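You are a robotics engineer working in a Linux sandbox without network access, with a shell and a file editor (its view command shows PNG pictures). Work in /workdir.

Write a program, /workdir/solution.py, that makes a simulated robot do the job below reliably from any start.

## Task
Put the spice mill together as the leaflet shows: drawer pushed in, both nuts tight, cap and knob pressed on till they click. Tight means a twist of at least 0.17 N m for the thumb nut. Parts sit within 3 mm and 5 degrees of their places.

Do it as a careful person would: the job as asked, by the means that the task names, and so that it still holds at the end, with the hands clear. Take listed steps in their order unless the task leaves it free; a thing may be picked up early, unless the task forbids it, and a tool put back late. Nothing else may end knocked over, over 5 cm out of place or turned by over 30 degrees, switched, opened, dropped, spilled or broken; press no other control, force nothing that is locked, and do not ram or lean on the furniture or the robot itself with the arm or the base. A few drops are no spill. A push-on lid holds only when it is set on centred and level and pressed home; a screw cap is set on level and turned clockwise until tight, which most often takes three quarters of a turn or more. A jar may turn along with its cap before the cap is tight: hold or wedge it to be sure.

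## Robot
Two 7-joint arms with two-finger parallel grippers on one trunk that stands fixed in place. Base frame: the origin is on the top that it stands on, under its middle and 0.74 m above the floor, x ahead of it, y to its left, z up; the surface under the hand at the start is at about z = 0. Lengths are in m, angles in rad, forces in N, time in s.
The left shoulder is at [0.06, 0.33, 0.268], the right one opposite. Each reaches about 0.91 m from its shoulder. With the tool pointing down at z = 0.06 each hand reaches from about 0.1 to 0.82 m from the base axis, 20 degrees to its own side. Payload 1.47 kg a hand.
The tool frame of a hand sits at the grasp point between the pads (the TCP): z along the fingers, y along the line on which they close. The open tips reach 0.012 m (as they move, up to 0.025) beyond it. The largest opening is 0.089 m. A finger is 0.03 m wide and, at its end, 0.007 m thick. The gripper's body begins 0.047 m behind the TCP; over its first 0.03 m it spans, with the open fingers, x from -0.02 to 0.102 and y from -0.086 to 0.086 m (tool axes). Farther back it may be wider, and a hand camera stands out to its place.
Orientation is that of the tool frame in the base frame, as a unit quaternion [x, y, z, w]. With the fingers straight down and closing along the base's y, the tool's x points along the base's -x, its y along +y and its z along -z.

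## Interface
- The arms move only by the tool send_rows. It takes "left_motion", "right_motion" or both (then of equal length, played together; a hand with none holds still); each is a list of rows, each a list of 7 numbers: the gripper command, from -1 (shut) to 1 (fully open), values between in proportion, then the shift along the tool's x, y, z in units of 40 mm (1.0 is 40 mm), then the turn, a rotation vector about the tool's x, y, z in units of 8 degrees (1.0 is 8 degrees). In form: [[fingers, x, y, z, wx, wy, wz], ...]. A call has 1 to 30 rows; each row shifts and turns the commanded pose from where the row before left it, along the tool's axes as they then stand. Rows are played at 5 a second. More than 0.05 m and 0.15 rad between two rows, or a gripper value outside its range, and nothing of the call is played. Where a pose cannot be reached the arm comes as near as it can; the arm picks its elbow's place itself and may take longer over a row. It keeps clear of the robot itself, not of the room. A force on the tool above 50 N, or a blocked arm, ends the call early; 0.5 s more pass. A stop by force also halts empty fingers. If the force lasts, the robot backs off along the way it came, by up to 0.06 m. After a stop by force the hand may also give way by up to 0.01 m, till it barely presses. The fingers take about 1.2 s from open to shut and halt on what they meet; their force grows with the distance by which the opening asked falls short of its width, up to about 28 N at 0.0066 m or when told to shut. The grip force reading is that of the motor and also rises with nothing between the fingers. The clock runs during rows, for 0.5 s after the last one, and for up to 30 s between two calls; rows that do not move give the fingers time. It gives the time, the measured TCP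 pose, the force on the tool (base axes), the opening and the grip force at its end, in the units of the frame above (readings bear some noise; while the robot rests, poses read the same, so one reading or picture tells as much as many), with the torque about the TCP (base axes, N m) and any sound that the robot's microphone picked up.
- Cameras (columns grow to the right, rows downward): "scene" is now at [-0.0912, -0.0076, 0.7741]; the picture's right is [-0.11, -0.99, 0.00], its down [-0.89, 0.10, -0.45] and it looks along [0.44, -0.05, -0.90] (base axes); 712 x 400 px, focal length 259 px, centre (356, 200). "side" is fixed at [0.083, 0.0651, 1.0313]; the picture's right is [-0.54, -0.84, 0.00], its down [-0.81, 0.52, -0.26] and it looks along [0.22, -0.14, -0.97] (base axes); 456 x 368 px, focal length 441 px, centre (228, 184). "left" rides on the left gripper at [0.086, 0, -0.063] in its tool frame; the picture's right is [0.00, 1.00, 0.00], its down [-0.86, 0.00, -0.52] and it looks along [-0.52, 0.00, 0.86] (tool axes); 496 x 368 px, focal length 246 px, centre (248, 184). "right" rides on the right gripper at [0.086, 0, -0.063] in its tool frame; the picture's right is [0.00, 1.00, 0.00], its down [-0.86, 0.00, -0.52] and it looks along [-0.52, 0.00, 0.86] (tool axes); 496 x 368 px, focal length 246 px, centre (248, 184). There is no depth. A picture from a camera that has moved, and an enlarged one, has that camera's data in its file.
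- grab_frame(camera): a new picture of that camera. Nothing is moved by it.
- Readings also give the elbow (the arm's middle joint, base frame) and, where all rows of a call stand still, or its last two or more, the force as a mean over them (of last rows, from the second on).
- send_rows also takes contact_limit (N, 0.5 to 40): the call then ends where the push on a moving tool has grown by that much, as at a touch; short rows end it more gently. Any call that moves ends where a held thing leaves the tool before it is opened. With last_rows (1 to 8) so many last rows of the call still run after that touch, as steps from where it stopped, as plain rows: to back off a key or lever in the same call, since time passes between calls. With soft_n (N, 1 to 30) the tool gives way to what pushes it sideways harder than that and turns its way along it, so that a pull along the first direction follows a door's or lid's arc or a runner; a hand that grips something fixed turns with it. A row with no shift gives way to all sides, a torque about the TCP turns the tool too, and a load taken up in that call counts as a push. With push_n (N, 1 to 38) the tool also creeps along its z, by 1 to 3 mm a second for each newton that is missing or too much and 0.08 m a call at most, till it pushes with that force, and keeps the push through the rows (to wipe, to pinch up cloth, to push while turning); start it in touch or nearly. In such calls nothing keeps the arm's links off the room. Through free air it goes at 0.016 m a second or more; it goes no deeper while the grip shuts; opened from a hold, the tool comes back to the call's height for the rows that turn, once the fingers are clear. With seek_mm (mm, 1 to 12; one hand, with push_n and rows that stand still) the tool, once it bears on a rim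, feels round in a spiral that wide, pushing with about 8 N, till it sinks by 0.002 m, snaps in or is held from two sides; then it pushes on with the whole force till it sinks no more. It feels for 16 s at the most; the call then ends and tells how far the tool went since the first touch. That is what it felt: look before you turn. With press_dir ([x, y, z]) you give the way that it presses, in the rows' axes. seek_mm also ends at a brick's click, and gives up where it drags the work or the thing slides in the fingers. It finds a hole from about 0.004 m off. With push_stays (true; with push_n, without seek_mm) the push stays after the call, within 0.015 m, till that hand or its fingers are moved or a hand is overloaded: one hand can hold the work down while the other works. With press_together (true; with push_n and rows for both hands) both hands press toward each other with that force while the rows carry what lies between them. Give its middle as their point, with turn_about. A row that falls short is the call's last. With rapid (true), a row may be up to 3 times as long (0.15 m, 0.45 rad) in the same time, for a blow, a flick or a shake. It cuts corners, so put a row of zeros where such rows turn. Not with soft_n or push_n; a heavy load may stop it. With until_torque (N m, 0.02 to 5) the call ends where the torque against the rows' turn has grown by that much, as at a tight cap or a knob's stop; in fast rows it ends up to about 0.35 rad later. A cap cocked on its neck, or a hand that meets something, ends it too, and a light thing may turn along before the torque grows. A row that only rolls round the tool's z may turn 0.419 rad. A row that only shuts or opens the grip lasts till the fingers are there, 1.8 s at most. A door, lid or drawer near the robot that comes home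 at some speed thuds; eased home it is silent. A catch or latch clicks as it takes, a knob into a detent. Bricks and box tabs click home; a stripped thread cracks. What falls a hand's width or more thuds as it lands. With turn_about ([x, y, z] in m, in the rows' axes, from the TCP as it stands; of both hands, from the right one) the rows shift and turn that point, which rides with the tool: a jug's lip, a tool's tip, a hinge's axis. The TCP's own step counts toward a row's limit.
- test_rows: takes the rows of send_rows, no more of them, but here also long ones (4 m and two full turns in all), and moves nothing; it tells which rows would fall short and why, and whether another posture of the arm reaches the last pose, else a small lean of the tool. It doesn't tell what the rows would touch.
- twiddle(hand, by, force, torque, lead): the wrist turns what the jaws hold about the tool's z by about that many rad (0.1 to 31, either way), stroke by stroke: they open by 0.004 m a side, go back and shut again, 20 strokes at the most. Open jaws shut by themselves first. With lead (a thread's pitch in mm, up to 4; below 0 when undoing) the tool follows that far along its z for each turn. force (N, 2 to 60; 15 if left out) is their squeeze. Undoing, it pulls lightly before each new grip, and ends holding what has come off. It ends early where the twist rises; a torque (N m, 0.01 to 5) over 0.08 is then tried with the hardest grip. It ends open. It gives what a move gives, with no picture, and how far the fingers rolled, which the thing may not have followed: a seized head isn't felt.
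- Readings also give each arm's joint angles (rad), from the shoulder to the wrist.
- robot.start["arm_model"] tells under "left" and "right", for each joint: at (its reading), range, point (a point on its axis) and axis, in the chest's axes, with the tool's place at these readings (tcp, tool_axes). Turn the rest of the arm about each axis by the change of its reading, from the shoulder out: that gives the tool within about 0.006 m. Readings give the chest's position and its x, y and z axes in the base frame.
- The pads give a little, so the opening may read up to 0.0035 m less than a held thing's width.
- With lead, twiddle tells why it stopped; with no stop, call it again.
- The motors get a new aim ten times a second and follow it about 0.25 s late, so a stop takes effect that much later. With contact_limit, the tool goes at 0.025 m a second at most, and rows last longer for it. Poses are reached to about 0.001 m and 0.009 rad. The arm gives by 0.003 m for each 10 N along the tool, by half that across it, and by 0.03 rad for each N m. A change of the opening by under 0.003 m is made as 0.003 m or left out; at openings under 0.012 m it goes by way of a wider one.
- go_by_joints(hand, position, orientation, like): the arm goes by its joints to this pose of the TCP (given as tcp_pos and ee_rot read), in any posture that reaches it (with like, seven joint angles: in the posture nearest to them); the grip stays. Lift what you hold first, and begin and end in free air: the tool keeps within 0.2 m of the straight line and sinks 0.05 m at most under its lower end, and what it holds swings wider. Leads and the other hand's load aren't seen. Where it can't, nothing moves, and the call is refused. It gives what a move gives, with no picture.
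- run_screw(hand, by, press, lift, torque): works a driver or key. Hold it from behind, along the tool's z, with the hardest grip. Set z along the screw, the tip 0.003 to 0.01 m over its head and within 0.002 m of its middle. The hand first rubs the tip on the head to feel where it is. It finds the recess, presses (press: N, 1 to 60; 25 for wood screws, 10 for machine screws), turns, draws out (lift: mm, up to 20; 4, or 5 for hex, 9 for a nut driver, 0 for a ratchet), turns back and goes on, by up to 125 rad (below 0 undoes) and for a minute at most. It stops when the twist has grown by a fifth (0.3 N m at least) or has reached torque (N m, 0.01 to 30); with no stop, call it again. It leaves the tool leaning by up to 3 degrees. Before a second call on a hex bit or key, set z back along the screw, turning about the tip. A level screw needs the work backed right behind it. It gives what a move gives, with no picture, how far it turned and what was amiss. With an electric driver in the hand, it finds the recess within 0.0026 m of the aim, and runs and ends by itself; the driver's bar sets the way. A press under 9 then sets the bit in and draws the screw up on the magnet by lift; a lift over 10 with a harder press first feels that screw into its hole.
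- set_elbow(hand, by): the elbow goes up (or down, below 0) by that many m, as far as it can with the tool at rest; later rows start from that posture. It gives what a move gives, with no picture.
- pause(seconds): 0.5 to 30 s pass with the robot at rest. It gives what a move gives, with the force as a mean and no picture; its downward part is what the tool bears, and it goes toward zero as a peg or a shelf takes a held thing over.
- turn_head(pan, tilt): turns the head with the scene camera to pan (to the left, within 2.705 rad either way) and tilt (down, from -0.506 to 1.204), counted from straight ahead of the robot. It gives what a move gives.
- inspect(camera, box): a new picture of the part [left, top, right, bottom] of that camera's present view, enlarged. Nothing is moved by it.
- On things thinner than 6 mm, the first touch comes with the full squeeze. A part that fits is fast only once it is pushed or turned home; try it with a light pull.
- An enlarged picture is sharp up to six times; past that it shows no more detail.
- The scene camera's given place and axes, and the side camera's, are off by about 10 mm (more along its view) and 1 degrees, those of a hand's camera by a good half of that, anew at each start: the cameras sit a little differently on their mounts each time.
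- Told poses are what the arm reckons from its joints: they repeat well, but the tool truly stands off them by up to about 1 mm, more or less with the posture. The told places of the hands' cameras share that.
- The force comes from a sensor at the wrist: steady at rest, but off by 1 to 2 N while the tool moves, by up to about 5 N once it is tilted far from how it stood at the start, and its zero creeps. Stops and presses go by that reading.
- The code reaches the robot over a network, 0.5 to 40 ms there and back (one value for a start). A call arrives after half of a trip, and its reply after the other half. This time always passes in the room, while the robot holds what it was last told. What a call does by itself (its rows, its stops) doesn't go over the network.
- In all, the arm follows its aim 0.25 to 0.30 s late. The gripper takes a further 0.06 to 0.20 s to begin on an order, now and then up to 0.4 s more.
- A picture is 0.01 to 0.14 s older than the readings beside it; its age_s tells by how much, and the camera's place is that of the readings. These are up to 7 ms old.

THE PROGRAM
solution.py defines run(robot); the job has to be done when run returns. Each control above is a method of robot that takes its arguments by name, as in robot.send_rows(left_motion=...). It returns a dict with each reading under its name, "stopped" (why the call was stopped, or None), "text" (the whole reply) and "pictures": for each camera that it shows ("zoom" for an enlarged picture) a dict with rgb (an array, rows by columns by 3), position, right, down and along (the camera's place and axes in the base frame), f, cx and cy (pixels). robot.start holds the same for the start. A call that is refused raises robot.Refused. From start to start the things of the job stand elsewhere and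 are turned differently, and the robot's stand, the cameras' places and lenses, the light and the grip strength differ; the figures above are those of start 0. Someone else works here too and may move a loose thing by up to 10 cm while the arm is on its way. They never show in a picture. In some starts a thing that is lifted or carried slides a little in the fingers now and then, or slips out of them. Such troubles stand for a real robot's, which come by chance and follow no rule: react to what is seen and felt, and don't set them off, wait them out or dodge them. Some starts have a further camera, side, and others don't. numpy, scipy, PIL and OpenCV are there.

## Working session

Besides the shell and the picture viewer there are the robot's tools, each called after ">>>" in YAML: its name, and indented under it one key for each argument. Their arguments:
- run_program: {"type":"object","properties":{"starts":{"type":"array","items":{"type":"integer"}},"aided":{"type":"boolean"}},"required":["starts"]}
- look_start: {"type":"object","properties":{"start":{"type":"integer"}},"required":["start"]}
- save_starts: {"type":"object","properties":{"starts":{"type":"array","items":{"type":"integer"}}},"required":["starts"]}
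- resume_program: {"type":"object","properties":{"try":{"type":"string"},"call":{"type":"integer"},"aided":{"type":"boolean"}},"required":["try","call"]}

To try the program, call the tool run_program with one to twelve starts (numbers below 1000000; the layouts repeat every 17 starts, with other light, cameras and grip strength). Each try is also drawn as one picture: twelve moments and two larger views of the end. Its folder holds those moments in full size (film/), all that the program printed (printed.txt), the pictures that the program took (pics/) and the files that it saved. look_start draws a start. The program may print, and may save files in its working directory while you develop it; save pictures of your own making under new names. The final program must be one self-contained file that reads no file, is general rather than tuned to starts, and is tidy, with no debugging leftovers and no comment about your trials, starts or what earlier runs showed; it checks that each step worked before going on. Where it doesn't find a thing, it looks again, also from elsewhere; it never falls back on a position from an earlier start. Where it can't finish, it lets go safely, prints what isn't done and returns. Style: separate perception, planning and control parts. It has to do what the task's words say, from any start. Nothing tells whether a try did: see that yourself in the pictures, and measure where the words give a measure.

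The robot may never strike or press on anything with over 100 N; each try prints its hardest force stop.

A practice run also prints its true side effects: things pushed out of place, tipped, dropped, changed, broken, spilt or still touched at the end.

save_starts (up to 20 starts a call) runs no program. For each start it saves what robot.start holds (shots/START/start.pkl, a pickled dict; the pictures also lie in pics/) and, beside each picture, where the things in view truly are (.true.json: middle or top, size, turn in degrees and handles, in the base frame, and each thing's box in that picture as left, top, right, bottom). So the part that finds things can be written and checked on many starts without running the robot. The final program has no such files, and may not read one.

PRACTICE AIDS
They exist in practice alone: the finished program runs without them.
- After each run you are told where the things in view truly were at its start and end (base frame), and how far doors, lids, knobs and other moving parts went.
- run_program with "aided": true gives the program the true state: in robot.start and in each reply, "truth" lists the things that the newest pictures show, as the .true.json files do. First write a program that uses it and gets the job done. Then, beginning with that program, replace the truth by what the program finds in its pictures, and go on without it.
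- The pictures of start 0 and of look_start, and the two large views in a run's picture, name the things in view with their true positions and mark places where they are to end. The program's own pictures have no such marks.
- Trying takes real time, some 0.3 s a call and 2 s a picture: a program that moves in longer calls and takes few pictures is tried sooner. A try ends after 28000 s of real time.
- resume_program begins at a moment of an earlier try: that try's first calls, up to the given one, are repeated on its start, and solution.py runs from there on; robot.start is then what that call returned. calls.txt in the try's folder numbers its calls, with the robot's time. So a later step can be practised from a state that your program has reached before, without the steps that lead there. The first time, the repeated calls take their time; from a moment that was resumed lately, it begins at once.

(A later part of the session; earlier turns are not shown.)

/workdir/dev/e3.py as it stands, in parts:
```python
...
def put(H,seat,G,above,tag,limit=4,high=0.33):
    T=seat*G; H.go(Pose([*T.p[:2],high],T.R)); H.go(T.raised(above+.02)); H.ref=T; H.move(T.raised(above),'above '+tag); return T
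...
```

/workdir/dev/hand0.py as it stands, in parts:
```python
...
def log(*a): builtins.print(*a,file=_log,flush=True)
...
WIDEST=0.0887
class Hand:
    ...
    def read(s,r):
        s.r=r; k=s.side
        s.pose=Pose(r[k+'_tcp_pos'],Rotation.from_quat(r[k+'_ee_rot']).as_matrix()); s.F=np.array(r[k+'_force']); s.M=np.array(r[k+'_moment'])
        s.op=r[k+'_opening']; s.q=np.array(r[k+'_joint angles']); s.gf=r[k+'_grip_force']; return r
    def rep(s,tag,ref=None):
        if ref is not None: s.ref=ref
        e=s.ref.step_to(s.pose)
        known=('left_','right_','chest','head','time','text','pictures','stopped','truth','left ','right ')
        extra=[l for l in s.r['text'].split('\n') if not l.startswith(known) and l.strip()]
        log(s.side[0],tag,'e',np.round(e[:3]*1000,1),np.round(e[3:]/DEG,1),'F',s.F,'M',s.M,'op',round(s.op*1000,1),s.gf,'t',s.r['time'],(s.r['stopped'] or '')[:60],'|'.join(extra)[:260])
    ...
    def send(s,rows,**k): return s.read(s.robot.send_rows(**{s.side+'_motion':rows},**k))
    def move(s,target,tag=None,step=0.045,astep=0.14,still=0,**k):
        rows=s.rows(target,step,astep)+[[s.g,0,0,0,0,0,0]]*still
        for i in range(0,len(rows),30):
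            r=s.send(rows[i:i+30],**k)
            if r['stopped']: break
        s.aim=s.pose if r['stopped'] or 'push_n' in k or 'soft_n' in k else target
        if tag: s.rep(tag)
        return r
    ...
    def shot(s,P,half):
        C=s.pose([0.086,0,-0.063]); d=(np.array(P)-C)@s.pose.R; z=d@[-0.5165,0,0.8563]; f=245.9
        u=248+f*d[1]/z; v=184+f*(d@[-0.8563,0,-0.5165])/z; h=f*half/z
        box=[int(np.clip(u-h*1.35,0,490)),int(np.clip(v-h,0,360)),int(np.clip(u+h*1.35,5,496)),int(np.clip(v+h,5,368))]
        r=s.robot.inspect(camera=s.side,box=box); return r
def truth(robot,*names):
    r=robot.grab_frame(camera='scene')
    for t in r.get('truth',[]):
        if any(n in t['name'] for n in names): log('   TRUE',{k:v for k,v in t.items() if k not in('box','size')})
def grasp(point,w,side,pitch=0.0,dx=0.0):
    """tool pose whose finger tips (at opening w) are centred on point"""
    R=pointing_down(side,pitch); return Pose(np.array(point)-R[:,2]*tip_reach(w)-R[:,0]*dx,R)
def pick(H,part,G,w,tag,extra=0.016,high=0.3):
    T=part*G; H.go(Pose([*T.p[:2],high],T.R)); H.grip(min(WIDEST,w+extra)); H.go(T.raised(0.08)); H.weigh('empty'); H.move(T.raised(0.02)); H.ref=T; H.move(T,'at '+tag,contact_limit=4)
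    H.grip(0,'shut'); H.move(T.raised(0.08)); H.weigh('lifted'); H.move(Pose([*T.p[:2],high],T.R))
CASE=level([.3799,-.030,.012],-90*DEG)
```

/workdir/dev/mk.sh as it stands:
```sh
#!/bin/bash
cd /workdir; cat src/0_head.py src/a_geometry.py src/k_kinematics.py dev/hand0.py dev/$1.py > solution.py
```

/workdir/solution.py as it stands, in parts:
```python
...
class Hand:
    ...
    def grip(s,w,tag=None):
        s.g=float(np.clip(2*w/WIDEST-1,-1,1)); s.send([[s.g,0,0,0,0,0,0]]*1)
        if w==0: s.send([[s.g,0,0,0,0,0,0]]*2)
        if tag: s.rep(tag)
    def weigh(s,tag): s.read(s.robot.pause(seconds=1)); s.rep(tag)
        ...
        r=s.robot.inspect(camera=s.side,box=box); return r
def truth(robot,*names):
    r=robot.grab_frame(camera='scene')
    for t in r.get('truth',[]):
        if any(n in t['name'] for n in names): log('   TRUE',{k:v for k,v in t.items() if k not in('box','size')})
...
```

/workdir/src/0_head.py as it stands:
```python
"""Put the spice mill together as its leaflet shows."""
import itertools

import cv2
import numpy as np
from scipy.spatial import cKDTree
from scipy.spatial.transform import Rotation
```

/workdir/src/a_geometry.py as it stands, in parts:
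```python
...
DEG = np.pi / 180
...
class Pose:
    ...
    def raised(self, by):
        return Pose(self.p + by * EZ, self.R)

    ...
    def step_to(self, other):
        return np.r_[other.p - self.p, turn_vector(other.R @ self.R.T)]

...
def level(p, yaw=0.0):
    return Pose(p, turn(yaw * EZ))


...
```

>>> resume_program:
  try: "012_start0"
  call: 54
  aided: true

```text
start 0: the program ran to its end; ended at 185 s after 92 calls; force stops 0; side effects: none; picture: runs/013_start0/film.png
truly, at the start (base frame, m): spice mill case middle [0.38, -0.03, 0.058], turned -90.0 degrees; mill drawer middle [0.207, -0.291, 0.033], turned 63.0 degrees; cone spindle middle [0.426, 0.122, 0.067], turned 7.0 degrees; burr ring middle [0.381, 0.277, 0.025], turned 158.0 degrees; mill hopper middle [0.225, 0.194, 0.038], turned -156.0 degrees; setting wheel middle [0.468, -0.154, 0.016], turned 110.0 degrees; mill crank middle [0.411, -0.314, 0.025], turned 159.0 degrees; thumb nut middle [0.287, -0.059, 0.023], turned -139.0 degrees; thumb nut middle [0.256, -0.156, 0.023], turned -143.0 degrees; spindle cap middle [0.165, 0.042, 0.01], turned 95.0 degrees; crank knob middle [0.204, -0.101, 0.032], turned -69.0 degrees; spice mill leaflet middle [0.609, -0.01, 0.133], turned -88.0 degrees; spice mill board middle [0.33, -0.03, 0.011], turned -90.0 degrees
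truly, at the end (base frame, m): spice mill case middle [0.38, -0.03, 0.058], turned -90.0 degrees; mill drawer middle [0.358, -0.03, 0.043], turned -90.0 degrees; cone spindle middle [0.38, -0.03, 0.118], turned 0.0 degrees; burr ring middle [0.38, -0.03, 0.087], turned 162.0 degrees; mill hopper middle [0.38, -0.031, 0.116], turned 90.0 degrees; setting wheel middle [0.468, -0.154, 0.016], turned 110.0 degrees; mill crank middle [0.411, -0.314, 0.025], turned 159.0 degrees; thumb nut middle [0.33, -0.199, 0.023], turned 135.0 degrees; thumb nut middle [0.256, -0.156, 0.023], turned -143.0 degrees; spindle cap middle [0.165, 0.042, 0.01], turned 95.0 degrees; crank knob middle [0.204, -0.101, 0.032], turned -69.0 degrees
```

```bash
cd /workdir; cut -c1-200 runs/013*/log.txt | sed 's/the force on the tool.*//'; ls runs/013*/pics | grep png
```

```text
l empty e [167.9 151.8 -53.1] [-0.2  0.5 96.6] F [ 0.  -0.4  0.2] M [0.07 0.02 0.  ] op 22.7 0.0 t 88.9  
l at spindle e [-0.7 -0.1 -0.2] [ 0.   0.  -0.1] F [ 0.  -0.2  0.1] M [0.03 0.03 0.  ] op 22.7 0.1 t 91.3  
l shut e [0.  0.  0.1] [ 0.   0.  -0.1] F [ 0.2 -0.4  0.5] M [0.05 0.04 0.  ] op 6.7 28.0 t 93.7  
l lifted e [ 0.  -0.3 79.9] [ 0.   0.  -0.1] F [ 0.   0.  -0.9] M [ 0.01  0.04 -0.01] op 6.7 27.9 t 96.2  
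l above spindle e [ 0.3 -0.1 15.7] [0.  0.  0.2] F [-0.1 -0.2 -1. ] M [0.03 0.   0.  ] op 6.7 28.0 t 100.5  
l part e [-0.2  0.1  3. ] [0.1 0.1 0.2] F [ 0.3 -0.2 -0.6] M [0.03 0.05 0.  ] op 6.7 27.5 t 101.6  
l   probe 0 1 e [2.5 0.  2.3] [0.1 0.2 0.1] F [-1.   0.1 -1.2] M [0.01 0.13 0.01] op 6.7 27.9 t 102.5  
l   probe 0 -1 e [-1.4 -0.2  2.7] [0.1 0.1 0.1] F [ 0.1 -0.1 -0.9] M [0.02 0.02 0.  ] op 6.7 27.7 t 104.5 stopped in row 1 (left hand): 
l   probe 1 1 e [0.1 3.1 3.7] [-0.1  0.1  0.1] F [ 0.  -1.1 -0.6] M [-0.04  0.02 -0.01] op 6.7 28.0 t 106.0  
l   probe 1 -1 e [-0.3 -2.9  3.2] [0.1 0.1 0.2] F [ 0.7  0.7 -0.3] M [0.09 0.07 0.  ] op 6.7 27.9 t 107.7  
l down e [ 0.4  0.2 -0.1] [0.  0.  0.2] F [ 0.4 -0.2  0.5] M [-0.01  0.    0.  ] op 6.7 28.2 t 109.6 stopped in row 1 (left hand): 
   TRUE {'name': 'spice mill case', 'centre': [0.38, -0.03, 0.058], 'yaw': -90.0, 'tilt': 0, 'foot_top_z': [0.012, 0.103]}
   TRUE {'name': 'cone spindle', 'centre': [0.38, -0.03, 0.118], 'yaw': 0.0, 'tilt': 0, 'foot_top_z': [0.063, 0.172]}
   TRUE {'name': 'spindle cap', 'centre': [0.165, 0.042, 0.01], 'yaw': 95.0, 'tilt': 90, 'foot_top_z': [-0.002, 0.021]}
l open e [ 0.4  0.2 -0.1] [0.  0.  0.2] F [ 0.  -0.1  0.5] M [0.01 0.01 0.  ] op 30.5 0.0 t 110.8  
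   TRUE {'name': 'spice mill case', 'centre': [0.38, -0.03, 0.058], 'yaw': -90.0, 'tilt': 0, 'foot_top_z': [0.012, 0.103]}
   TRUE {'name': 'cone spindle', 'centre': [0.38, -0.029, 0.118], 'yaw': 0.0, 'tilt': 0, 'foot_top_z': [0.063, 0.172]}
   TRUE {'name': 'spindle cap', 'centre': [0.165, 0.042, 0.01], 'yaw': 95.0, 'tilt': 90, 'foot_top_z': [-0.002, 0.021]}
l empty e [  1.1 303.1 -40.6] [30.1  0.1  0.2] F [0.7 0.  0.2] M [-0.04  0.09  0.04] op 72.5 0.0 t 119.1  
l at ring e [-0.1  0.2 -0. ] [0.1 0.  0.2] F [0.6 0.  0.5] M [-0.06  0.1   0.04] op 72.5 0.0 t 121.5  
l shut e [-0.4  0.3 -0. ] [0.1 0.  0.2] F [0.3 0.1 0.7] M [-0.08  0.08  0.05] op 55.3 27.4 t 124.4  
l lifted e [-0.3  0.  79.8] [0.1 0.  0.2] F [ 0.8  0.  -1.3] M [-0.04  0.12  0.05] op 55.3 27.8 t 126.9  
l above ring e [  0.6   0.1 104.8] [-0.1 -0.1 -0.1] F [ 0.5  0.5 -1.6] M [-0.07  0.07  0.03] op 54.8 26.6 t 131.8  
l over e [-0.2  0.4 22.3] [-0.1 -0.1 -0.1] F [ 0.5  0.1 -1.4] M [-0.05  0.08  0.04] op 54.8 26.7 t 135.8  
l part e [-0.3 -0.3  7.9] [-0.1 -0.1 -0.1] F [ 0.7 -0.2 -1.4] M [-0.01  0.11  0.05] op 54.8 27.1 t 136.9  
l   probe 0 1 e [ 1.  -0.2  8.4] [-0.1  0.1 -0.1] F [ 0.4  0.1 -1.4] M [-0.05  0.08  0.04] op 54.8 26.5 t 137.9 stopped in row 1 (left hand): 
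l   probe 0 -1 e [-0.6  0.6  7.3] [-0.1 -0.1 -0.1] F [ 0.5 -0.1 -1.3] M [-0.02  0.06  0.02] op 54.8 26.6 t 139.8 stopped in row 1 (left hand): 
l   probe 1 1 e [0.1 0.8 8.5] [ 0.3 -0.1  0.4] F [ 0.4  0.2 -1.5] M [-0.05  0.06  0.03] op 54.8 26.3 t 141.6 stopped in row 1 (left hand): 
l   probe 1 -1 e [ 0.  -0.4  7.8] [-0.2  0.  -0.1] F [ 0.7  0.  -1.2] M [-0.09  0.09  0.03] op 54.8 25.6 t 143.4 stopped in row 1 (left hand): 
l down e [ 0.2 -0.2  0.1] [-0.1  0.1 -0.1] F [ 0.5 -0.2  0.2] M [-0.05  0.1   0.04] op 54.5 25.2 t 145.5 stopped in row 1 (left hand): 
   TRUE {'name': 'spice mill case', 'centre': [0.38, -0.03, 0.058], 'yaw': -90.0, 'tilt': 0, 'foot_top_z': [0.012, 0.103]}
   TRUE {'name': 'cone spindle', 'centre': [0.38, -0.029, 0.118], 'yaw': 0.0, 'tilt': 0, 'foot_top_z': [0.063, 0.172]}
   TRUE {'name': 'burr ring', 'centre': [0.38, -0.029, 0.087], 'yaw': 162.0, 'tilt': 0, 'foot_top_z': [0.074, 0.099]}
   TRUE {'name': 'spindle cap', 'centre': [0.165, 0.042, 0.01], 'yaw': 95.0, 'tilt': 90, 'foot_top_z': [-0.002, 0.021]}
l open e [ 0.2 -0.2  0.1] [-0.1  0.1 -0.1] F [0.4 0.  0.2] M [-0.01  0.07  0.03] op 75.2 0.0 t 146.9  
   TRUE {'name': 'spice mill case', 'centre': [0.38, -0.03, 0.058], 'yaw': -90.0, 'tilt': 0, 'foot_top_z': [0.012, 0.103]}
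   TRUE {'name': 'cone spindle', 'centre': [0.38, -0.029, 0.118], 'yaw': 0.0, 'tilt': 0, 'foot_top_z': [0.063, 0.172]}
   TRUE {'name': 'burr ring', 'centre': [0.38, -0.029, 0.087], 'yaw': 162.0, 'tilt': 0, 'foot_top_z': [0.074, 0.099]}
   TRUE {'name': 'spindle cap', 'centre': [0.165, 0.042, 0.01], 'yaw': 95.0, 'tilt': 90, 'foot_top_z': [-0.002, 0.021]}
l empty e [-155.3  228.1   39.3] [-19.2 -29.8 110.9] F [ 0.2 -0.3  0.5] M [0.05 0.05 0.  ] op 35.2 0.0 t 155.0  
l at hopper e [-0.2  0.2 -0.1] [ 0.1  0.  -0. ] F [ 0.4 -0.1  0.3] M [0.02 0.06 0.  ] op 35.2 0.0 t 157.4  
l shut e [-0.2  0.3 -0.1] [ 0.1  0.  -0. ] F [ 0.1 -0.5  0.9] M [-0.03 -0.03 -0.05] op 22.0 27.5 t 159.8  
l lifted e [-0.4  0.4 79.9] [ 0.1  0.  -0. ] F [ 0.2 -0.4 -2.1] M [0.05 0.02 0.  ] op 22.0 27.7 t 162.3  
l above hopper e [ 0.3 -0.3 91. ] [0.  0.2 0.2] F [ 0.4 -0.1 -2. ] M [ 0.01  0.07 -0.01] op 22.0 27.6 t 167.9  
l shaft e [ 0.   0.4 29.7] [0.1 0.1 0.2] F [ 0.3  0.  -2.3] M [0.02 0.04 0.01] op 22.0 27.8 t 170.9  
l shaft e [ 0.   0.5 17.8] [0.1 0.1 0.2] F [ 0.3 -0.1 -2.4] M [0.02 0.05 0.  ] op 22.0 28.0 t 172.0  
l   probe 0 1 e [ 3.   0.2 18.1] [0.1 0.1 0.2] F [ 0.   0.1 -2.3] M [-0.01  0.05  0.  ] op 22.0 28.0 t 172.8  
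l   probe 0 -1 e [-3.3  0.  18.2] [0.1 0.1 0.2] F [ 0.7  0.3 -2.3] M [-0.03  0.08 -0.01] op 22.0 28.3 t 174.4  
l   probe 1 1 e [ 0.2  3.2 18.3] [0.1 0.1 0.1] F [-0.1 -0.4 -2.3] M [ 0.01 -0.01 -0.01] op 22.0 27.7 t 176.0  
l   probe 1 -1 e [-0.2 -3.4 18.5] [0.1 0.1 0.1] F [ 0.2  0.2 -2.2] M [0.02 0.04 0.  ] op 22.0 27.6 t 177.6  
l studs e [0.1 0.4 4.3] [0.1 0.1 0.1] F [ 0.3  0.2 -2.5] M [-0.01  0.06 -0.01] op 22.0 28.0 t 179.5  
l down e [ 0.2  0.  -0.4] [0.1 0.1 0.1] F [ 0.1  0.2 -1.9] M [ 0.04  0.02 -0.02] op 22.0 28.5 t 180.6 stopped in row 1 (left hand): 
   TRUE {'name': 'spice mill case', 'centre': [0.38, -0.03, 0.058], 'yaw': -90.0, 'tilt': 0, 'foot_top_z': [0.012, 0.103]}
   TRUE {'name': 'cone spindle', 'centre': [0.38, -0.03, 0.118], 'yaw': 0.0, 'tilt': 0, 'foot_top_z': [0.063, 0.172]}
   TRUE {'name': 'burr ring', 'centre': [0.38, -0.03, 0.087], 'yaw': 162.0, 'tilt': 0, 'foot_top_z': [0.074, 0.099]}
   TRUE {'name': 'mill hopper', 'centre': [0.38, -0.03, 0.116], 'yaw': 90.0, 'tilt': 0, 'foot_top_z': [0.09, 0.142]}
   TRUE {'name': 'spindle cap', 'centre': [0.165, 0.042, 0.01], 'yaw': 95.0, 'tilt': 90, 'foot_top_z': [-0.002, 0.021]}
l open e [ 0.2  0.  -0.4] [0.1 0.1 0.1] F [0.2 0.  0.4] M [ 0.01  0.04 -0.02] op 35.5 0.1 t 181.8  
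   TRUE {'name': 'spice mill case', 'centre': [0.38, -0.03, 0.058], 'yaw': -90.0, 'tilt': 0, 'foot_top_z': [0.012, 0.103]}
   TRUE {'name': 'cone spindle', 'centre': [0.38, -0.03, 0.118], 'yaw': 0.0, 'tilt': 0, 'foot_top_z': [0.063, 0.172]}
   TRUE {'name': 'burr ring', 'centre': [0.38, -0.03, 0.087], 'yaw': 162.0, 'tilt': 0, 'foot_top_z': [0.074, 0.099]}
   TRUE {'name': 'mill hopper', 'centre': [0.38, -0.031, 0.116], 'yaw': 90.0, 'tilt': 0, 'foot_top_z': [0.09, 0.142]}
   TRUE {'name': 'spindle cap', 'centre': [0.165, 0.042, 0.01], 'yaw': 95.0, 'tilt': 90, 'foot_top_z': [-0.002, 0.021]}
067_scene.png
086_zoom.png
099_scene.png
102_scene.png
119_zoom.png
133_scene.png
136_scene.png
153_zoom.png
167_scene.png
170_scene.png
```

```bash
cd /workdir; tail -1 runs/013_start0/calls.txt; sed -n '1,7p' dev/e3.py > dev/e4.py; sed -i '$d' dev/e4.py; cat >> dev/e4.py <<'EOF'
def run(robot):
    L,R=Hand(robot,'left'),Hand(robot,'right')
    nut=level([.2558,-.15563,.012],-90*DEG); G=grasp([0,0,.0105],.023,0)
    pick(R,nut,G,.023,'nut',high=0.25)
    T=put(R,CASE*level([.074,0,.0833]),G,.014,'nut',high=.25); R.shot(T.p-[0,0,.03],.04)
    R.move(T.raised(-.003),'down',contact_limit=3); truth(robot,'case','nut')
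    for k in range(4):
        R.read(robot.twiddle(hand='right',by=6.3,force=15,torque=0.22,lead=1.5)); R.rep('twiddle'); log(R.q)
        if k==0: log(R.r['text'][-500:])
        truth(robot,'case','nut')
    R.aim=R.pose; R.g=2*R.op/WIDEST-1; R.move(R.aim.raised(.1))
    nut=level([.3302,-.1993,.012],0); G=grasp([0,0,.0105],.023,0)
    pick(R,nut,G,.023,'nut',high=0.25)
    T=put(R,CASE*level([-.074,0,.0833],-120*DEG),G,.014,'nut',high=.25)
    R.move(T.raised(-.003),'down',contact_limit=3); log(R.q)
    for k in range(3):
        R.send([[-1,0,0,0,0,0,2.5]]*3,push_n=4,until_torque=0.25); R.rep('roll'); log(R.q)
    truth(robot,'case','nut')
EOF
dev/mk.sh e4
```

```text
146 185.1 s go_by_joints
```

>>> resume_program:
  try: "013_start0"
  call: 146
  aided: true

```text
start 0: the program ran to its end; ended at 242 s after 45 calls; force stops 0; side effects: mill nut0 is still touched; picture: runs/014_start0/film.png
truly, at the start (base frame, m): spice mill case middle [0.38, -0.03, 0.058], turned -90.0 degrees; mill drawer middle [0.207, -0.291, 0.033], turned 63.0 degrees; cone spindle middle [0.426, 0.122, 0.067], turned 7.0 degrees; burr ring middle [0.381, 0.277, 0.025], turned 158.0 degrees; mill hopper middle [0.225, 0.194, 0.038], turned -156.0 degrees; setting wheel middle [0.468, -0.154, 0.016], turned 110.0 degrees; mill crank middle [0.411, -0.314, 0.025], turned 159.0 degrees; thumb nut middle [0.287, -0.059, 0.023], turned -139.0 degrees; thumb nut middle [0.256, -0.156, 0.023], turned -143.0 degrees; spindle cap middle [0.165, 0.042, 0.01], turned 95.0 degrees; crank knob middle [0.204, -0.101, 0.032], turned -69.0 degrees; spice mill leaflet middle [0.609, -0.01, 0.133], turned -88.0 degrees; spice mill board middle [0.33, -0.03, 0.011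], turned -90.0 degrees
truly, at the end (base frame, m): spice mill case middle [0.38, -0.03, 0.058], turned -90.0 degrees; mill drawer middle [0.358, -0.03, 0.043], turned -90.0 degrees; cone spindle middle [0.38, -0.03, 0.118], turned 0.0 degrees; burr ring middle [0.38, -0.03, 0.087], turned 162.0 degrees; mill hopper middle [0.38, -0.03, 0.116], turned 90.0 degrees; setting wheel middle [0.468, -0.154, 0.016], turned 110.0 degrees; mill crank middle [0.411, -0.314, 0.025], turned 159.0 degrees; thumb nut middle [0.38, 0.044, 0.112], turned 105.0 degrees; thumb nut middle [0.225, -0.223, 0.023], turned -144.0 degrees; spindle cap middle [0.165, 0.042, 0.01], turned 95.0 degrees; crank knob middle [0.204, -0.101, 0.032], turned -69.0 degrees; spice mill board middle [0.33, -0.03, 0.011], turned -90.0 degrees; spice mill leaflet middle [0.609, -0.01, 0.133], turned -88.0 degrees
```

```bash
cd /workdir; cut -c1-420 runs/014*/log.txt | sed 's/the force on the tool.*//' | grep -v "^left\|^right\|^chest"; ls runs/014*/pics | grep png
```

```text
r empty e [ -74.3  294.5 -182.4] [  0.1   0.3 -90. ] F [-0.1 -0.1  0.2] M [ 0.01 -0.01  0.02] op 40.5 0.0 t 192.5  
r at nut e [-0.7 -0.4 -0. ] [-0.   0.3  0.2] F [ 0.1 -0.1  0. ] M [0.01 0.02 0.01] op 40.5 0.0 t 194.9  
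r shut e [-0.7 -0.4 -0. ] [-0.   0.3  0.2] F [0.  0.  0.1] M [-0.01  0.01  0.02] op 0.0 19.2 t 197.2  
r lifted e [-0.3 -0.3 80.4] [-0.   0.2  0.2] F [-0.1 -0.1  0. ] M [ 0.   -0.02  0.01] op 0.0 18.9 t 199.8  
r above nut e [ 0.   0.1 14.5] [-0.   0.3  0.2] F [ 0.   0.  -0.3] M [ 0.01 -0.01  0.02] op 0.0 19.5 t 205.9  
r down e [ 0.   0.  -3.1] [-0.1  0.2  0.2] F [ 0.1 -0.1 -0.3] M [0.02 0.01 0.02] op 0.0 19.4 t 207.2  
   TRUE {'name': 'spice mill case', 'centre': [0.38, -0.03, 0.058], 'yaw': -90.0, 'tilt': 0, 'foot_top_z': [0.012, 0.103]}
   TRUE {'name': 'thumb nut', 'centre': [0.33, -0.199, 0.023], 'yaw': 135.0, 'tilt': 0, 'foot_top_z': [0.012, 0.034]}
   TRUE {'name': 'thumb nut', 'centre': [0.225, -0.223, 0.023], 'yaw': -144.0, 'tilt': 0, 'foot_top_z': [0.012, 0.034]}
r twiddle e [ 0.   0.1 -2.8] [-0.   0.3  0.2] F [ 0.   0.  -0.2] M [ 0.   -0.01  0.02] op 0.0 18.6 t 209.4 the jaws are shut, and hold nothing fingers rolled: 0.0|strokes: 0
[ 0.6  -0.1   0.02  2.47  0.01  0.78  2.18]
_ee_rot: [0.708, -0.706, -0.002, 0.002]
head pan, tilt: [-0.11, 1.108]
fingers rolled: 0.0
strokes: 0
stopped: the jaws are shut, and hold nothing
   TRUE {'name': 'spice mill case', 'centre': [0.38, -0.03, 0.058], 'yaw': -90.0, 'tilt': 0, 'foot_top_z': [0.012, 0.103]}
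   TRUE {'name': 'thumb nut', 'centre': [0.33, -0.199, 0.023], 'yaw': 135.0, 'tilt': 0, 'foot_top_z': [0.012, 0.034]}
   TRUE {'name': 'thumb nut', 'centre': [0.225, -0.223, 0.023], 'yaw': -144.0, 'tilt': 0, 'foot_top_z': [0.012, 0.034]}
r twiddle e [ 0.   0.1 -2.8] [-0.   0.3  0.2] F [ 0.1 -0.1 -0.2] M [0.01 0.01 0.02] op 0.0 18.7 t 211.5 the jaws are shut, and hold nothing fingers rolled: 0.0|strokes: 0
[ 0.6  -0.1   0.02  2.47  0.01  0.78  2.18]
   TRUE {'name': 'spice mill case', 'centre': [0.38, -0.03, 0.058], 'yaw': -90.0, 'tilt': 0, 'foot_top_z': [0.012, 0.103]}
   TRUE {'name': 'thumb nut', 'centre': [0.33, -0.199, 0.023], 'yaw': 135.0, 'tilt': 0, 'foot_top_z': [0.012, 0.034]}
   TRUE {'name': 'thumb nut', 'centre': [0.225, -0.223, 0.023], 'yaw': -144.0, 'tilt': 0, 'foot_top_z': [0.012, 0.034]}
r twiddle e [ 0.   0.1 -2.8] [-0.   0.3  0.2] F [ 0.  -0.2 -0.1] M [0.02 0.01 0.01] op 0.0 20.1 t 213.6 the jaws are shut, and hold nothing fingers rolled: 0.0|strokes: 0
[ 0.6  -0.1   0.02  2.47  0.01  0.78  2.18]
   TRUE {'name': 'spice mill case', 'centre': [0.38, -0.03, 0.058], 'yaw': -90.0, 'tilt': 0, 'foot_top_z': [0.012, 0.103]}
   TRUE {'name': 'thumb nut', 'centre': [0.33, -0.199, 0.023], 'yaw': 135.0, 'tilt': 0, 'foot_top_z': [0.012, 0.034]}
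   TRUE {'name': 'thumb nut', 'centre': [0.225, -0.223, 0.023], 'yaw': -144.0, 'tilt': 0, 'foot_top_z': [0.012, 0.034]}
r twiddle e [ 0.   0.1 -2.8] [-0.   0.3  0.2] F [ 0.  -0.2 -0.1] M [0.03 0.01 0.02] op 0.0 19.8 t 215.8 the jaws are shut, and hold nothing fingers rolled: 0.0|strokes: 0
[ 0.6  -0.1   0.02  2.47  0.01  0.78  2.18]
   TRUE {'name': 'spice mill case', 'centre': [0.38, -0.03, 0.058], 'yaw': -90.0, 'tilt': 0, 'foot_top_z': [0.012, 0.103]}
   TRUE {'name': 'thumb nut', 'centre': [0.33, -0.199, 0.023], 'yaw': 135.0, 'tilt': 0, 'foot_top_z': [0.012, 0.034]}
   TRUE {'name': 'thumb nut', 'centre': [0.225, -0.223, 0.023], 'yaw': -144.0, 'tilt': 0, 'foot_top_z': [0.012, 0.034]}
r empty e [-49.6 -94.8  -3.4] [ 0.  0. 90.] F [ 0.  -0.1  0. ] M [0.01 0.   0.02] op 38.7 0.0 t 223.9  
r at nut e [-0.5 -0.1  0.2] [-0.1  0.   0. ] F [-0.2 -0.2 -0.1] M [ 0.03 -0.02  0.02] op 38.7 0.1 t 226.3  
r shut e [-0.5  0.   0.2] [0. 0. 0.] F [-0.2  0.1 -0.2] M [0.02 0.   0.02] op 23.5 27.9 t 228.7  
r lifted e [ 0.3  0.3 79.8] [-0.1  0.   0. ] F [-0.2 -0.3 -0.8] M [ 0.05 -0.03  0.02] op 23.5 28.1 t 231.2  
r above nut e [-0.5  0.2 13.8] [-0.1  0.  -0.1] F [-0.3 -0.4 -1. ] M [ 0.05 -0.04  0.01] op 23.5 28.0 t 237.5  
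r down e [ 0.  -0.1  7.1] [ 0.   0.  -0.1] F [-0.5 -0.3  0.5] M [ 0.   -0.04  0.01] op 23.5 27.7 t 238.7 stopped in row 1 (right hand): 
[ 0.78  0.18  0.09  2.09 -0.02  0.87 -1.74]
r roll e [-0.1 -0.1  7. ] [ -0.1  -0.1 -60. ] F [-2.  -1.9  4.2] M [-0.01 -0.02  0.04] op 23.5 27.6 t 239.9  
[ 0.85  0.18  0.02  2.09 -0.01  0.87 -0.7 ]
r roll e [-0.1  0.   6.8] [  -0.3    0.1 -120.2] F [-2.  -1.8  4.4] M [-0.02 -0.03  0.04] op 23.5 27.8 t 241.1  
[ 0.91  0.18 -0.05  2.09  0.01  0.87  0.33]
r roll e [-0.1  0.   6.6] [  0.2  -0.  180. ] F [-0.7 -0.9  3.1] M [0.03 0.01 0.04] op 23.5 28.1 t 242.3  
[ 0.98  0.18 -0.12  2.09  0.03  0.87  1.36]
   TRUE {'name': 'spice mill case', 'centre': [0.38, -0.03, 0.058], 'yaw': -90.0, 'tilt': 0, 'foot_top_z': [0.012, 0.103]}
   TRUE {'name': 'thumb nut', 'centre': [0.38, 0.044, 0.112], 'yaw': 105.0, 'tilt': 0, 'foot_top_z': [0.101, 0.124]}
   TRUE {'name': 'thumb nut', 'centre': [0.225, -0.223, 0.023], 'yaw': -144.0, 'tilt': 0, 'foot_top_z': [0.012, 0.034]}
192_zoom.png
194_scene.png
196_scene.png
198_scene.png
200_scene.png
202_scene.png
224_scene.png
```

```bash
cd /workdir; tail -1 runs/014_start0/calls.txt; sed -n '1,6p' dev/e3.py > dev/e5.py; cat >> dev/e5.py <<'EOF'
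def run(robot):
    L,R=Hand(robot,'left'),Hand(robot,'right')
    R.ref=CASE*level([-.074,0,.0833],-120*DEG)*grasp([0,0,.0105],.023,0)
    for k in range(3):
        R.read(robot.twiddle(hand='right',by=20,force=15,torque=0.22,lead=1.0)); R.rep('twiddle'); log(R.q,R.r['stopped'])
        truth(robot,'case','nut')
    R.aim=R.pose; R.g=2*R.op/WIDEST-1; R.move(R.aim.raised(.1))
    nut=level([.225,-.223,.012],-90*DEG); G=grasp([0,0,.0105],.023,0)
    pick(R,nut,G,.023,'nut',high=0.25)
    T=put(R,CASE*level([.074,0,.0833],180*DEG),G,.014,'nut',high=.25); R.shot(T.p-[0,0,.03],.04)
    R.move(T.raised(-.003),'down',contact_limit=3); log(R.q)
    for k in range(12):
        R.send([[-1,0,0,0,0,0,2.9]]*12,push_n=3,until_torque=0.25); R.rep('roll'); log(R.q)
        if R.r['stopped']: break
        R.grip(.032); R.send([[R.g,0,0,0,0,0,-2.9]]*12); R.grip(0)
    R.weigh('held'); truth(robot,'case','nut')
EOF
dev/mk.sh e5; sed -i 's/^def truth(robot,\*names):/def truth(robot,*names):/' solution.py
```

```text
191 242.3 s grab_frame
```

>>> resume_program:
  try: "014_start0"
  call: 190
  aided: true

```text
start 0: the program ran to its end; ended at 496 s after 66 calls; force stops 0; side effects: mill hopper is still touched; mill nut1 is still touched; picture: runs/015_start0/film.png
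truly, at the start (base frame, m): spice mill case middle [0.38, -0.03, 0.058], turned -90.0 degrees; mill drawer middle [0.207, -0.291, 0.033], turned 63.0 degrees; cone spindle middle [0.426, 0.122, 0.067], turned 7.0 degrees; burr ring middle [0.381, 0.277, 0.025], turned 158.0 degrees; mill hopper middle [0.225, 0.194, 0.038], turned -156.0 degrees; setting wheel middle [0.468, -0.154, 0.016], turned 110.0 degrees; mill crank middle [0.411, -0.314, 0.025], turned 159.0 degrees; thumb nut middle [0.287, -0.059, 0.023], turned -139.0 degrees; thumb nut middle [0.256, -0.156, 0.023], turned -143.0 degrees; spindle cap middle [0.165, 0.042, 0.01], turned 95.0 degrees; crank knob middle [0.204, -0.101, 0.032], turned -69.0 degrees; spice mill leaflet middle [0.609, -0.01, 0.133], turned -88.0 degrees; spice mill board middle [0.33, -0.03, 0.011], turned -90.0 degrees
truly, at the end (base frame, m): spice mill case middle [0.38, -0.03, 0.058], turned -90.0 degrees; mill drawer middle [0.358, -0.03, 0.043], turned -90.0 degrees; cone spindle middle [0.38, -0.03, 0.118], turned 0.0 degrees; burr ring middle [0.38, -0.03, 0.087], turned 162.0 degrees; mill hopper middle [0.38, -0.03, 0.116], turned 90.0 degrees; setting wheel middle [0.468, -0.154, 0.016], turned 110.0 degrees; mill crank middle [0.411, -0.314, 0.025], turned 159.0 degrees; thumb nut middle [0.38, 0.044, 0.107], turned -87.0 degrees; thumb nut middle [0.38, -0.104, 0.107], turned 21.0 degrees; spindle cap middle [0.165, 0.042, 0.01], turned 95.0 degrees; crank knob middle [0.204, -0.101, 0.032], turned -68.0 degrees; spice mill board middle [0.33, -0.03, 0.011], turned -90.0 degrees; spice mill leaflet middle [0.609, -0.01, 0.133], turned -88.0 degrees
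```

```bash
cd /workdir; cut -c1-300 runs/015*/log.txt | sed 's/the force on the tool.*//' | grep -v "^left\|^right\|^chest"; ls runs/015*/pics | grep png
```

```text
r twiddle e [-0.2 -0.4  3.8] [ 0.   0.7 99.3] F [-0.5 -0.3 -0.4] M [ 0.05 -0.07  0.01] op 35.5 0.1 t 303.2  fingers rolled: 17.104|strokes: 6
[ 0.8   0.19  0.07  2.08 -0.02  0.88  2.81] None
   TRUE {'name': 'spice mill case', 'centre': [0.38, -0.03, 0.058], 'yaw': -90.0, 'tilt': 0, 'foot_top_z': [0.012, 0.103]}
   TRUE {'name': 'thumb nut', 'centre': [0.38, 0.044, 0.11], 'yaw': -156.0, 'tilt': 0, 'foot_top_z': [0.099, 0.121]}
   TRUE {'name': 'thumb nut', 'centre': [0.225, -0.223, 0.023], 'yaw': -144.0, 'tilt': 0, 'foot_top_z': [0.012, 0.034]}
r twiddle e [ 0.  -0.7  1.5] [  1.    0.6 109.2] F [-0.4 -0.1 -0.4] M [ 0.02 -0.05  0.01] op 35.5 0.0 t 364.0  fingers rolled: 15.533|strokes: 6
[ 0.73  0.2   0.13  2.09 -0.02  0.87  2.63] None
   TRUE {'name': 'spice mill case', 'centre': [0.38, -0.03, 0.058], 'yaw': -90.0, 'tilt': 0, 'foot_top_z': [0.012, 0.103]}
   TRUE {'name': 'thumb nut', 'centre': [0.38, 0.044, 0.107], 'yaw': 35.0, 'tilt': 0, 'foot_top_z': [0.096, 0.118]}
   TRUE {'name': 'thumb nut', 'centre': [0.225, -0.223, 0.023], 'yaw': -144.0, 'tilt': 0, 'foot_top_z': [0.012, 0.034]}
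r twiddle e [0.6 0.2 1.3] [  -1.    -0.2 -150. ] F [-0.5  0.  -0.1] M [ 0.   -0.07  0.01] op 35.5 0.1 t 388.5 the twist at the wrist rose to the torque asked for fingers rolled: 1.885|strokes: 3
[ 0.57  0.21  0.3   2.08 -0.07  0.87  0.92] the twist at the wrist rose to the torque asked for
   TRUE {'name': 'spice mill case', 'centre': [0.38, -0.03, 0.058], 'yaw': -90.0, 'tilt': 0, 'foot_top_z': [0.012, 0.103]}
   TRUE {'name': 'thumb nut', 'centre': [0.38, 0.044, 0.107], 'yaw': -87.0, 'tilt': 0, 'foot_top_z': [0.096, 0.118]}
   TRUE {'name': 'thumb nut', 'centre': [0.225, -0.223, 0.023], 'yaw': -144.0, 'tilt': 0, 'foot_top_z': [0.012, 0.034]}
r empty e [-155.3 -267.2   -3.3] [ -0.1   0.  119.8] F [-0.3  0.1 -0.1] M [-0.02 -0.04  0.01] op 39.5 0.1 t 396.0  
r at nut e [-0.4  0.4 -0. ] [-0.1 -0.1 -0.2] F [-0.5 -0.1  0. ] M [ 0.02 -0.08  0.02] op 39.5 0.0 t 398.9  
r shut e [-0.5  0.4 -0. ] [-0.1 -0.1 -0.2] F [-0.5 -0.4 -0.1] M [ 0.05 -0.05  0.  ] op 24.0 27.8 t 401.6  
r lifted e [-0.5 -0.3 79.6] [-0.1 -0.1 -0.2] F [-0.4  0.  -0.5] M [ 0.   -0.06  0.01] op 24.0 27.6 t 404.2  
r above nut e [-0.1  0.  14.4] [-0.2  0.  -0.3] F [-0.3 -0.4 -0.7] M [ 0.05 -0.05  0.  ] op 24.0 27.9 t 411.9  
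r down e [ 0.1 -0.6  6.6] [-0.2  0.1 -0.3] F [-0.6 -0.2  0.4] M [-0.02 -0.02  0.  ] op 24.0 28.0 t 413.2 stopped in row 1 (right hand): 
[ 0.61 -0.13  0.01  2.46 -0.    0.81 -0.95]
r roll e [0.4 0.4 5.8] [ -0.1  -0.3 127. ] F [-0.5  2.7  1.7] M [ 0.02 -0.01  0.02] op 24.0 27.8 t 416.3  
[ 0.3  -0.13  0.32  2.47  0.06  0.8   3.07]
r roll e [0.1 0.7 4.3] [ -0.2   0.  127. ] F [-0.7 -0.9  2.6] M [0.03 0.   0.04] op 23.5 28.2 t 426.0  
[ 0.23 -0.13  0.38  2.47  0.07  0.8   3.06]
r roll e [0.2 0.4 2.5] [  0.2   0.2 126.8] F [-1.3 -0.9  2.6] M [ 0.04 -0.03  0.03] op 24.0 28.6 t 435.6  
[ 0.19 -0.13  0.42  2.46  0.07  0.8   3.06]
r roll e [-0.2  0.2  0.7] [  0.1   0.1 126.8] F [-1.3 -1.   3.1] M [ 0.02 -0.05  0.04] op 23.5 28.5 t 445.3  
[ 0.16 -0.13  0.45  2.47  0.08  0.79  3.05]
r roll e [ 0.1  0.3 -0.7] [  0.3   0.1 126.8] F [-1.1 -0.8  3. ] M [-0.01 -0.03  0.04] op 24.0 27.9 t 454.8  
[ 0.15 -0.12  0.46  2.47  0.08  0.79  3.05]
r roll e [-0.2 -0.1 -2.5] [  0.2  -0.  126.6] F [-1.6 -1.3  2.9] M [ 0.02 -0.01  0.01] op 23.5 28.0 t 464.3  
[ 0.14 -0.12  0.47  2.47  0.08  0.78  3.05]
r roll e [ 0.4  0.5 -4.5] [ -0.1  -0.1 126.7] F [-1.   0.2  3.3] M [ 0.05 -0.03  0.04] op 23.5 27.7 t 474.0  
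[ 0.14 -0.12  0.48  2.48  0.08  0.77  3.06]
r roll e [ 0.1  0.1 -6.4] [ -0.   -0.2 127.2] F [0. 0. 2.] M [ 0.05 -0.05  0.12] op 23.5 27.9 t 483.9  
[ 0.14 -0.11  0.47  2.48  0.08  0.76  3.05]
r roll e [  0.4   0.2 -10. ] [  -0.2    0.  -102.6] F [-1.2  0.6  0.9] M [ 0.01 -0.03 -0.15] op 23.5 27.6 t 494.2 stopped in row 7 (right hand): the torque grew by the amount 
[ 0.29 -0.1   0.33  2.48  0.04  0.76  0.8 ]
r held e [  0.4   0.2 -10. ] [  -0.2    0.  -102.3] F [-2.6  0.6  0.7] M [0.   0.01 0.  ] op 23.5 28.2 t 495.7  
   TRUE {'name': 'spice mill case', 'centre': [0.38, -0.03, 0.058], 'yaw': -90.0, 'tilt': 0, 'foot_top_z': [0.012, 0.103]}
   TRUE {'name': 'thumb nut', 'centre': [0.38, 0.044, 0.107], 'yaw': -87.0, 'tilt': 0, 'foot_top_z': [0.096, 0.118]}
   TRUE {'name': 'thumb nut', 'centre': [0.38, -0.104, 0.107], 'yaw': 21.0, 'tilt': 0, 'foot_top_z': [0.096, 0.118]}
229_scene.png
232_scene.png
235_scene.png
252_zoom.png
299_scene.png
```

```bash
cd /workdir; tail -2 runs/015_start0/calls.txt; sed -n '1,6p' dev/e3.py > dev/e6.py; cat >> dev/e6.py <<'EOF'
def run(robot):
    L,R=Hand(robot,'left'),Hand(robot,'right')
    R.grip(.032); R.move(R.aim.raised(.010)); R.grip(0); R.ref=R.pose; R.rep('start')
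    def seq(tag,deg,n,rows=1):
        out=[]
        for k in range(n):
            R.send([[-1,0,0,0,0,0,deg/8/rows]]*rows); out.append('%.0f:%.2f'%(-R.ref.step_to(R.pose)[5]/DEG,-R.M[2])+(R.r['text'].split('\n')[-1] if 'sound' in R.r['text'] or 'hear' in R.r['text'] else ''))
        log(tag,' '.join(out))
    seq('undo',-8,8); seq('do',8,5); seq('do',4,16)
    truth(robot,'case','nut')
    R.grip(.032); R.aim=R.pose; R.move(R.aim.raised(.1))
    wheel=level([.468,-.154,.012],-90*DEG); G=grasp([0,0,.001],.033,-90*DEG)
    truth(robot,'wheel','crank')
    pick(R,wheel,G,.033,'wheel',high=0.25)
    T=put(R,CASE*level([0,0,.1295],0*DEG),G,.035,'wheel',high=.25); R.shot(T.p-[0,0,.0],.04)
    R.move(T.raised(.004),'shaft',contact_limit=3); R.move(T.raised(-.003),'down',contact_limit=3); R.grip(.046); R.move(T.raised(.1)); truth(robot,'spindle','wheel')
    crank=level([.44793,-.3272,.012],159.45*DEG); G=grasp([0,0,.002],.022,0*DEG)
    pick(R,crank,G,.022,'crank',high=0.25)
    T=put(R,CASE*level([0,0,.1375],0*DEG),G,.028,'crank',high=.25); R.shot(T.p-[0,0,.0],.04)
    R.move(T.raised(.004),'shaft',contact_limit=3); R.move(T.raised(-.003),'down',contact_limit=3); R.grip(.036); R.move(T.raised(.1)); truth(robot,'spindle','crank')
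EOF
dev/mk.sh e6
```

```text
255 495.7 s pause
256 495.7 s grab_frame
```

>>> resume_program:
  try: "015_start0"
  call: 255
  aided: true

```text
start 0: the program ran to its end; ended at 583 s after 77 calls; force stops 0; side effects: none; picture: runs/016_start0/film.png
truly, at the start (base frame, m): spice mill case middle [0.38, -0.03, 0.058], turned -90.0 degrees; mill drawer middle [0.207, -0.291, 0.033], turned 63.0 degrees; cone spindle middle [0.426, 0.122, 0.067], turned 7.0 degrees; burr ring middle [0.381, 0.277, 0.025], turned 158.0 degrees; mill hopper middle [0.225, 0.194, 0.038], turned -156.0 degrees; setting wheel middle [0.468, -0.154, 0.016], turned 110.0 degrees; mill crank middle [0.411, -0.314, 0.025], turned 159.0 degrees; thumb nut middle [0.287, -0.059, 0.023], turned -139.0 degrees; thumb nut middle [0.256, -0.156, 0.023], turned -143.0 degrees; spindle cap middle [0.165, 0.042, 0.01], turned 95.0 degrees; crank knob middle [0.204, -0.101, 0.032], turned -69.0 degrees; spice mill leaflet middle [0.609, -0.01, 0.133], turned -88.0 degrees; spice mill board middle [0.33, -0.03, 0.011], turned -90.0 degrees
truly, at the end (base frame, m): spice mill case middle [0.38, -0.03, 0.058], turned -90.0 degrees; mill drawer middle [0.358, -0.03, 0.043], turned -90.0 degrees; cone spindle middle [0.38, -0.03, 0.118], turned 0.0 degrees; burr ring middle [0.38, -0.03, 0.087], turned 162.0 degrees; mill hopper middle [0.38, -0.03, 0.116], turned 90.0 degrees; setting wheel middle [0.38, -0.03, 0.146], turned 107.0 degrees; mill crank middle [0.381, -0.071, 0.16], turned -90.0 degrees; thumb nut middle [0.38, 0.044, 0.107], turned -87.0 degrees; thumb nut middle [0.38, -0.104, 0.107], turned 19.0 degrees; spindle cap middle [0.165, 0.042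, 0.01], turned 95.0 degrees; crank knob middle [0.204, -0.101, 0.032], turned -69.0 degrees; spice mill board middle [0.33, -0.03, 0.011], turned -90.0 degrees; spice mill leaflet middle [0.609, -0.01, 0.133], turned -88.0 degrees
```

```bash
cd /workdir; cut -c1-300 runs/016*/log.txt | sed 's/the force on the tool.*//' | grep -v "^left\|^right\|^chest"; ls runs/016*/pics | grep png; tail -1 runs/016*/calls.txt
```

```text
r start e [0. 0. 0.] [0. 0. 0.] F [ 0.1  1.4 -0.1] M [ 0.03 -0.06  0.03] op 23.5 27.8 t 500.1  
undo -8:0.21 -16:0.14 -24:0.03 -32:-0.01 -40:-0.01 -48:-0.01 -56:-0.01 -64:-0.00
do -56:-0.01 -48:-0.03 -40:-0.04 -32:-0.01 -24:-0.07
do -20:-0.10 -16:-0.15 -12:-0.15 -8:-0.19 -5:-0.21 -0:-0.31 4:-0.24 8:-0.21 12:-0.19 15:-0.25 20:-0.26 24:-0.26 28:-0.12 32:-0.20 35:-0.24 40:-0.27
   TRUE {'name': 'spice mill case', 'centre': [0.38, -0.03, 0.058], 'yaw': -90.0, 'tilt': 0, 'foot_top_z': [0.012, 0.103]}
   TRUE {'name': 'thumb nut', 'centre': [0.38, 0.044, 0.107], 'yaw': -87.0, 'tilt': 0, 'foot_top_z': [0.096, 0.118]}
   TRUE {'name': 'thumb nut', 'centre': [0.38, -0.104, 0.107], 'yaw': 19.0, 'tilt': 0, 'foot_top_z': [0.096, 0.118]}
   TRUE {'name': 'setting wheel', 'centre': [0.468, -0.154, 0.016], 'yaw': 110.0, 'tilt': 0, 'foot_top_z': [0.012, 0.02]}
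   TRUE {'name': 'mill crank', 'centre': [0.411, -0.314, 0.025], 'yaw': 159.0, 'tilt': 0, 'foot_top_z': [0.012, 0.038]}
   TRUE {'name': 'crank knob', 'centre': [0.204, -0.101, 0.032], 'yaw': -69.0, 'tilt': 0, 'foot_top_z': [0.012, 0.052]}
r empty e [ 88.5 -50.3 -12.9] [  -0.5    0.2 -168.1] F [-0.3 -0.6  0. ] M [ 0.08 -0.03  0.03] op 49.5 0.0 t 534.7  
r at wheel e [-0.2  0.1 -0.1] [ 0.1  0.3 -0.2] F [-0.2 -0.3  0.1] M [ 0.03 -0.01  0.02] op 49.5 0.1 t 537.1  
r shut e [0.  0.  0.1] [ 0.  -0.1 -0. ] F [-0.2 -0.5  0. ] M [ 0.06 -0.03  0.02] op 33.3 26.5 t 540.0  
r lifted e [-0.2  0.2 80.4] [ 0.  -0.1 -0. ] F [-0.2 -0.5 -0.5] M [ 0.06 -0.02  0.01] op 33.3 26.6 t 542.5  
r above wheel e [ 0.  -0.4 35.8] [ 0.  -0.2 -0.1] F [-0.1 -0.5 -0.4] M [0.06 0.   0.01] op 33.3 27.1 t 548.2  
r shaft e [-0.2 -0.3  3.9] [ 0.  -0.1 -0. ] F [-0.1 -0.2 -0.4] M [0.02 0.   0.01] op 33.3 27.0 t 550.1  
r down e [ 0.6  0.3 -0.3] [ 0.  -0.1 -0. ] F [-0.4 -0.3  0.3] M [ 0.03 -0.03  0.02] op 33.3 26.2 t 551.3 stopped in row 1 (right hand): 
   TRUE {'name': 'cone spindle', 'centre': [0.38, -0.03, 0.118], 'yaw': 0.0, 'tilt': 0, 'foot_top_z': [0.063, 0.172]}
   TRUE {'name': 'setting wheel', 'centre': [0.38, -0.03, 0.146], 'yaw': 107.0, 'tilt': 0, 'foot_top_z': [0.142, 0.15]}
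   TRUE {'name': 'spindle cap', 'centre': [0.165, 0.042, 0.01], 'yaw': 95.0, 'tilt': 90, 'foot_top_z': [-0.002, 0.021]}
r empty e [  67.8 -297.8  -47.5] [ -0.1  -0.  -20.6] F [-0.1 -0.4  0. ] M [0.05 0.   0.02] op 38.5 0.2 t 560.7  
r at crank e [-0.3 -0.2 -0.3] [-0.1  0.1 -0.1] F [-0.4 -0.2 -0.1] M [ 0.03 -0.04  0.01] op 38.5 0.1 t 563.0  
r shut e [-0.4 -0.2 -0.4] [-0.1  0.1 -0.1] F [-0.6 -0.3  0. ] M [ 0.05 -0.04  0.02] op 22.0 27.9 t 565.4  
r lifted e [-0.1 -0.1 80.2] [-0.1  0.  -0.1] F [-0.2 -0.1 -0.6] M [ 0.   -0.05  0.01] op 22.0 27.1 t 568.1  
r above crank e [-0.3  0.  28.5] [ 0.1 -0.1  0.2] F [-0.3 -0.3 -1. ] M [ 0.06 -0.03  0.02] op 22.0 27.9 t 577.4  
r shaft e [0.1 0.  3.6] [0.  0.  0.2] F [-0.4 -0.5 -0.9] M [ 0.09 -0.05  0.02] op 22.0 27.8 t 579.0  
r down e [ 0.2 -0.1 -0.1] [ 0.1 -0.1  0.2] F [-0.5 -0.7  0.5] M [0.06 0.   0.02] op 22.0 27.9 t 580.1 stopped in row 1 (right hand): 
   TRUE {'name': 'cone spindle', 'centre': [0.38, -0.03, 0.118], 'yaw': 0.0, 'tilt': 0, 'foot_top_z': [0.063, 0.172]}
   TRUE {'name': 'mill crank', 'centre': [0.381, -0.071, 0.16], 'yaw': -90.0, 'tilt': 4, 'foot_top_z': [0.143, 0.177]}
   TRUE {'name': 'spindle cap', 'centre': [0.165, 0.042, 0.01], 'yaw': 95.0, 'tilt': 90, 'foot_top_z': [-0.002, 0.021]}
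   TRUE {'name': 'crank knob', 'centre': [0.204, -0.101, 0.032], 'yaw': -69.0, 'tilt': 0, 'foot_top_z': [0.012, 0.052]}
335_scene.png
338_scene.png
353_zoom.png
359_scene.png
374_zoom.png
379_scene.png
332 582.6 s grab_frame
```

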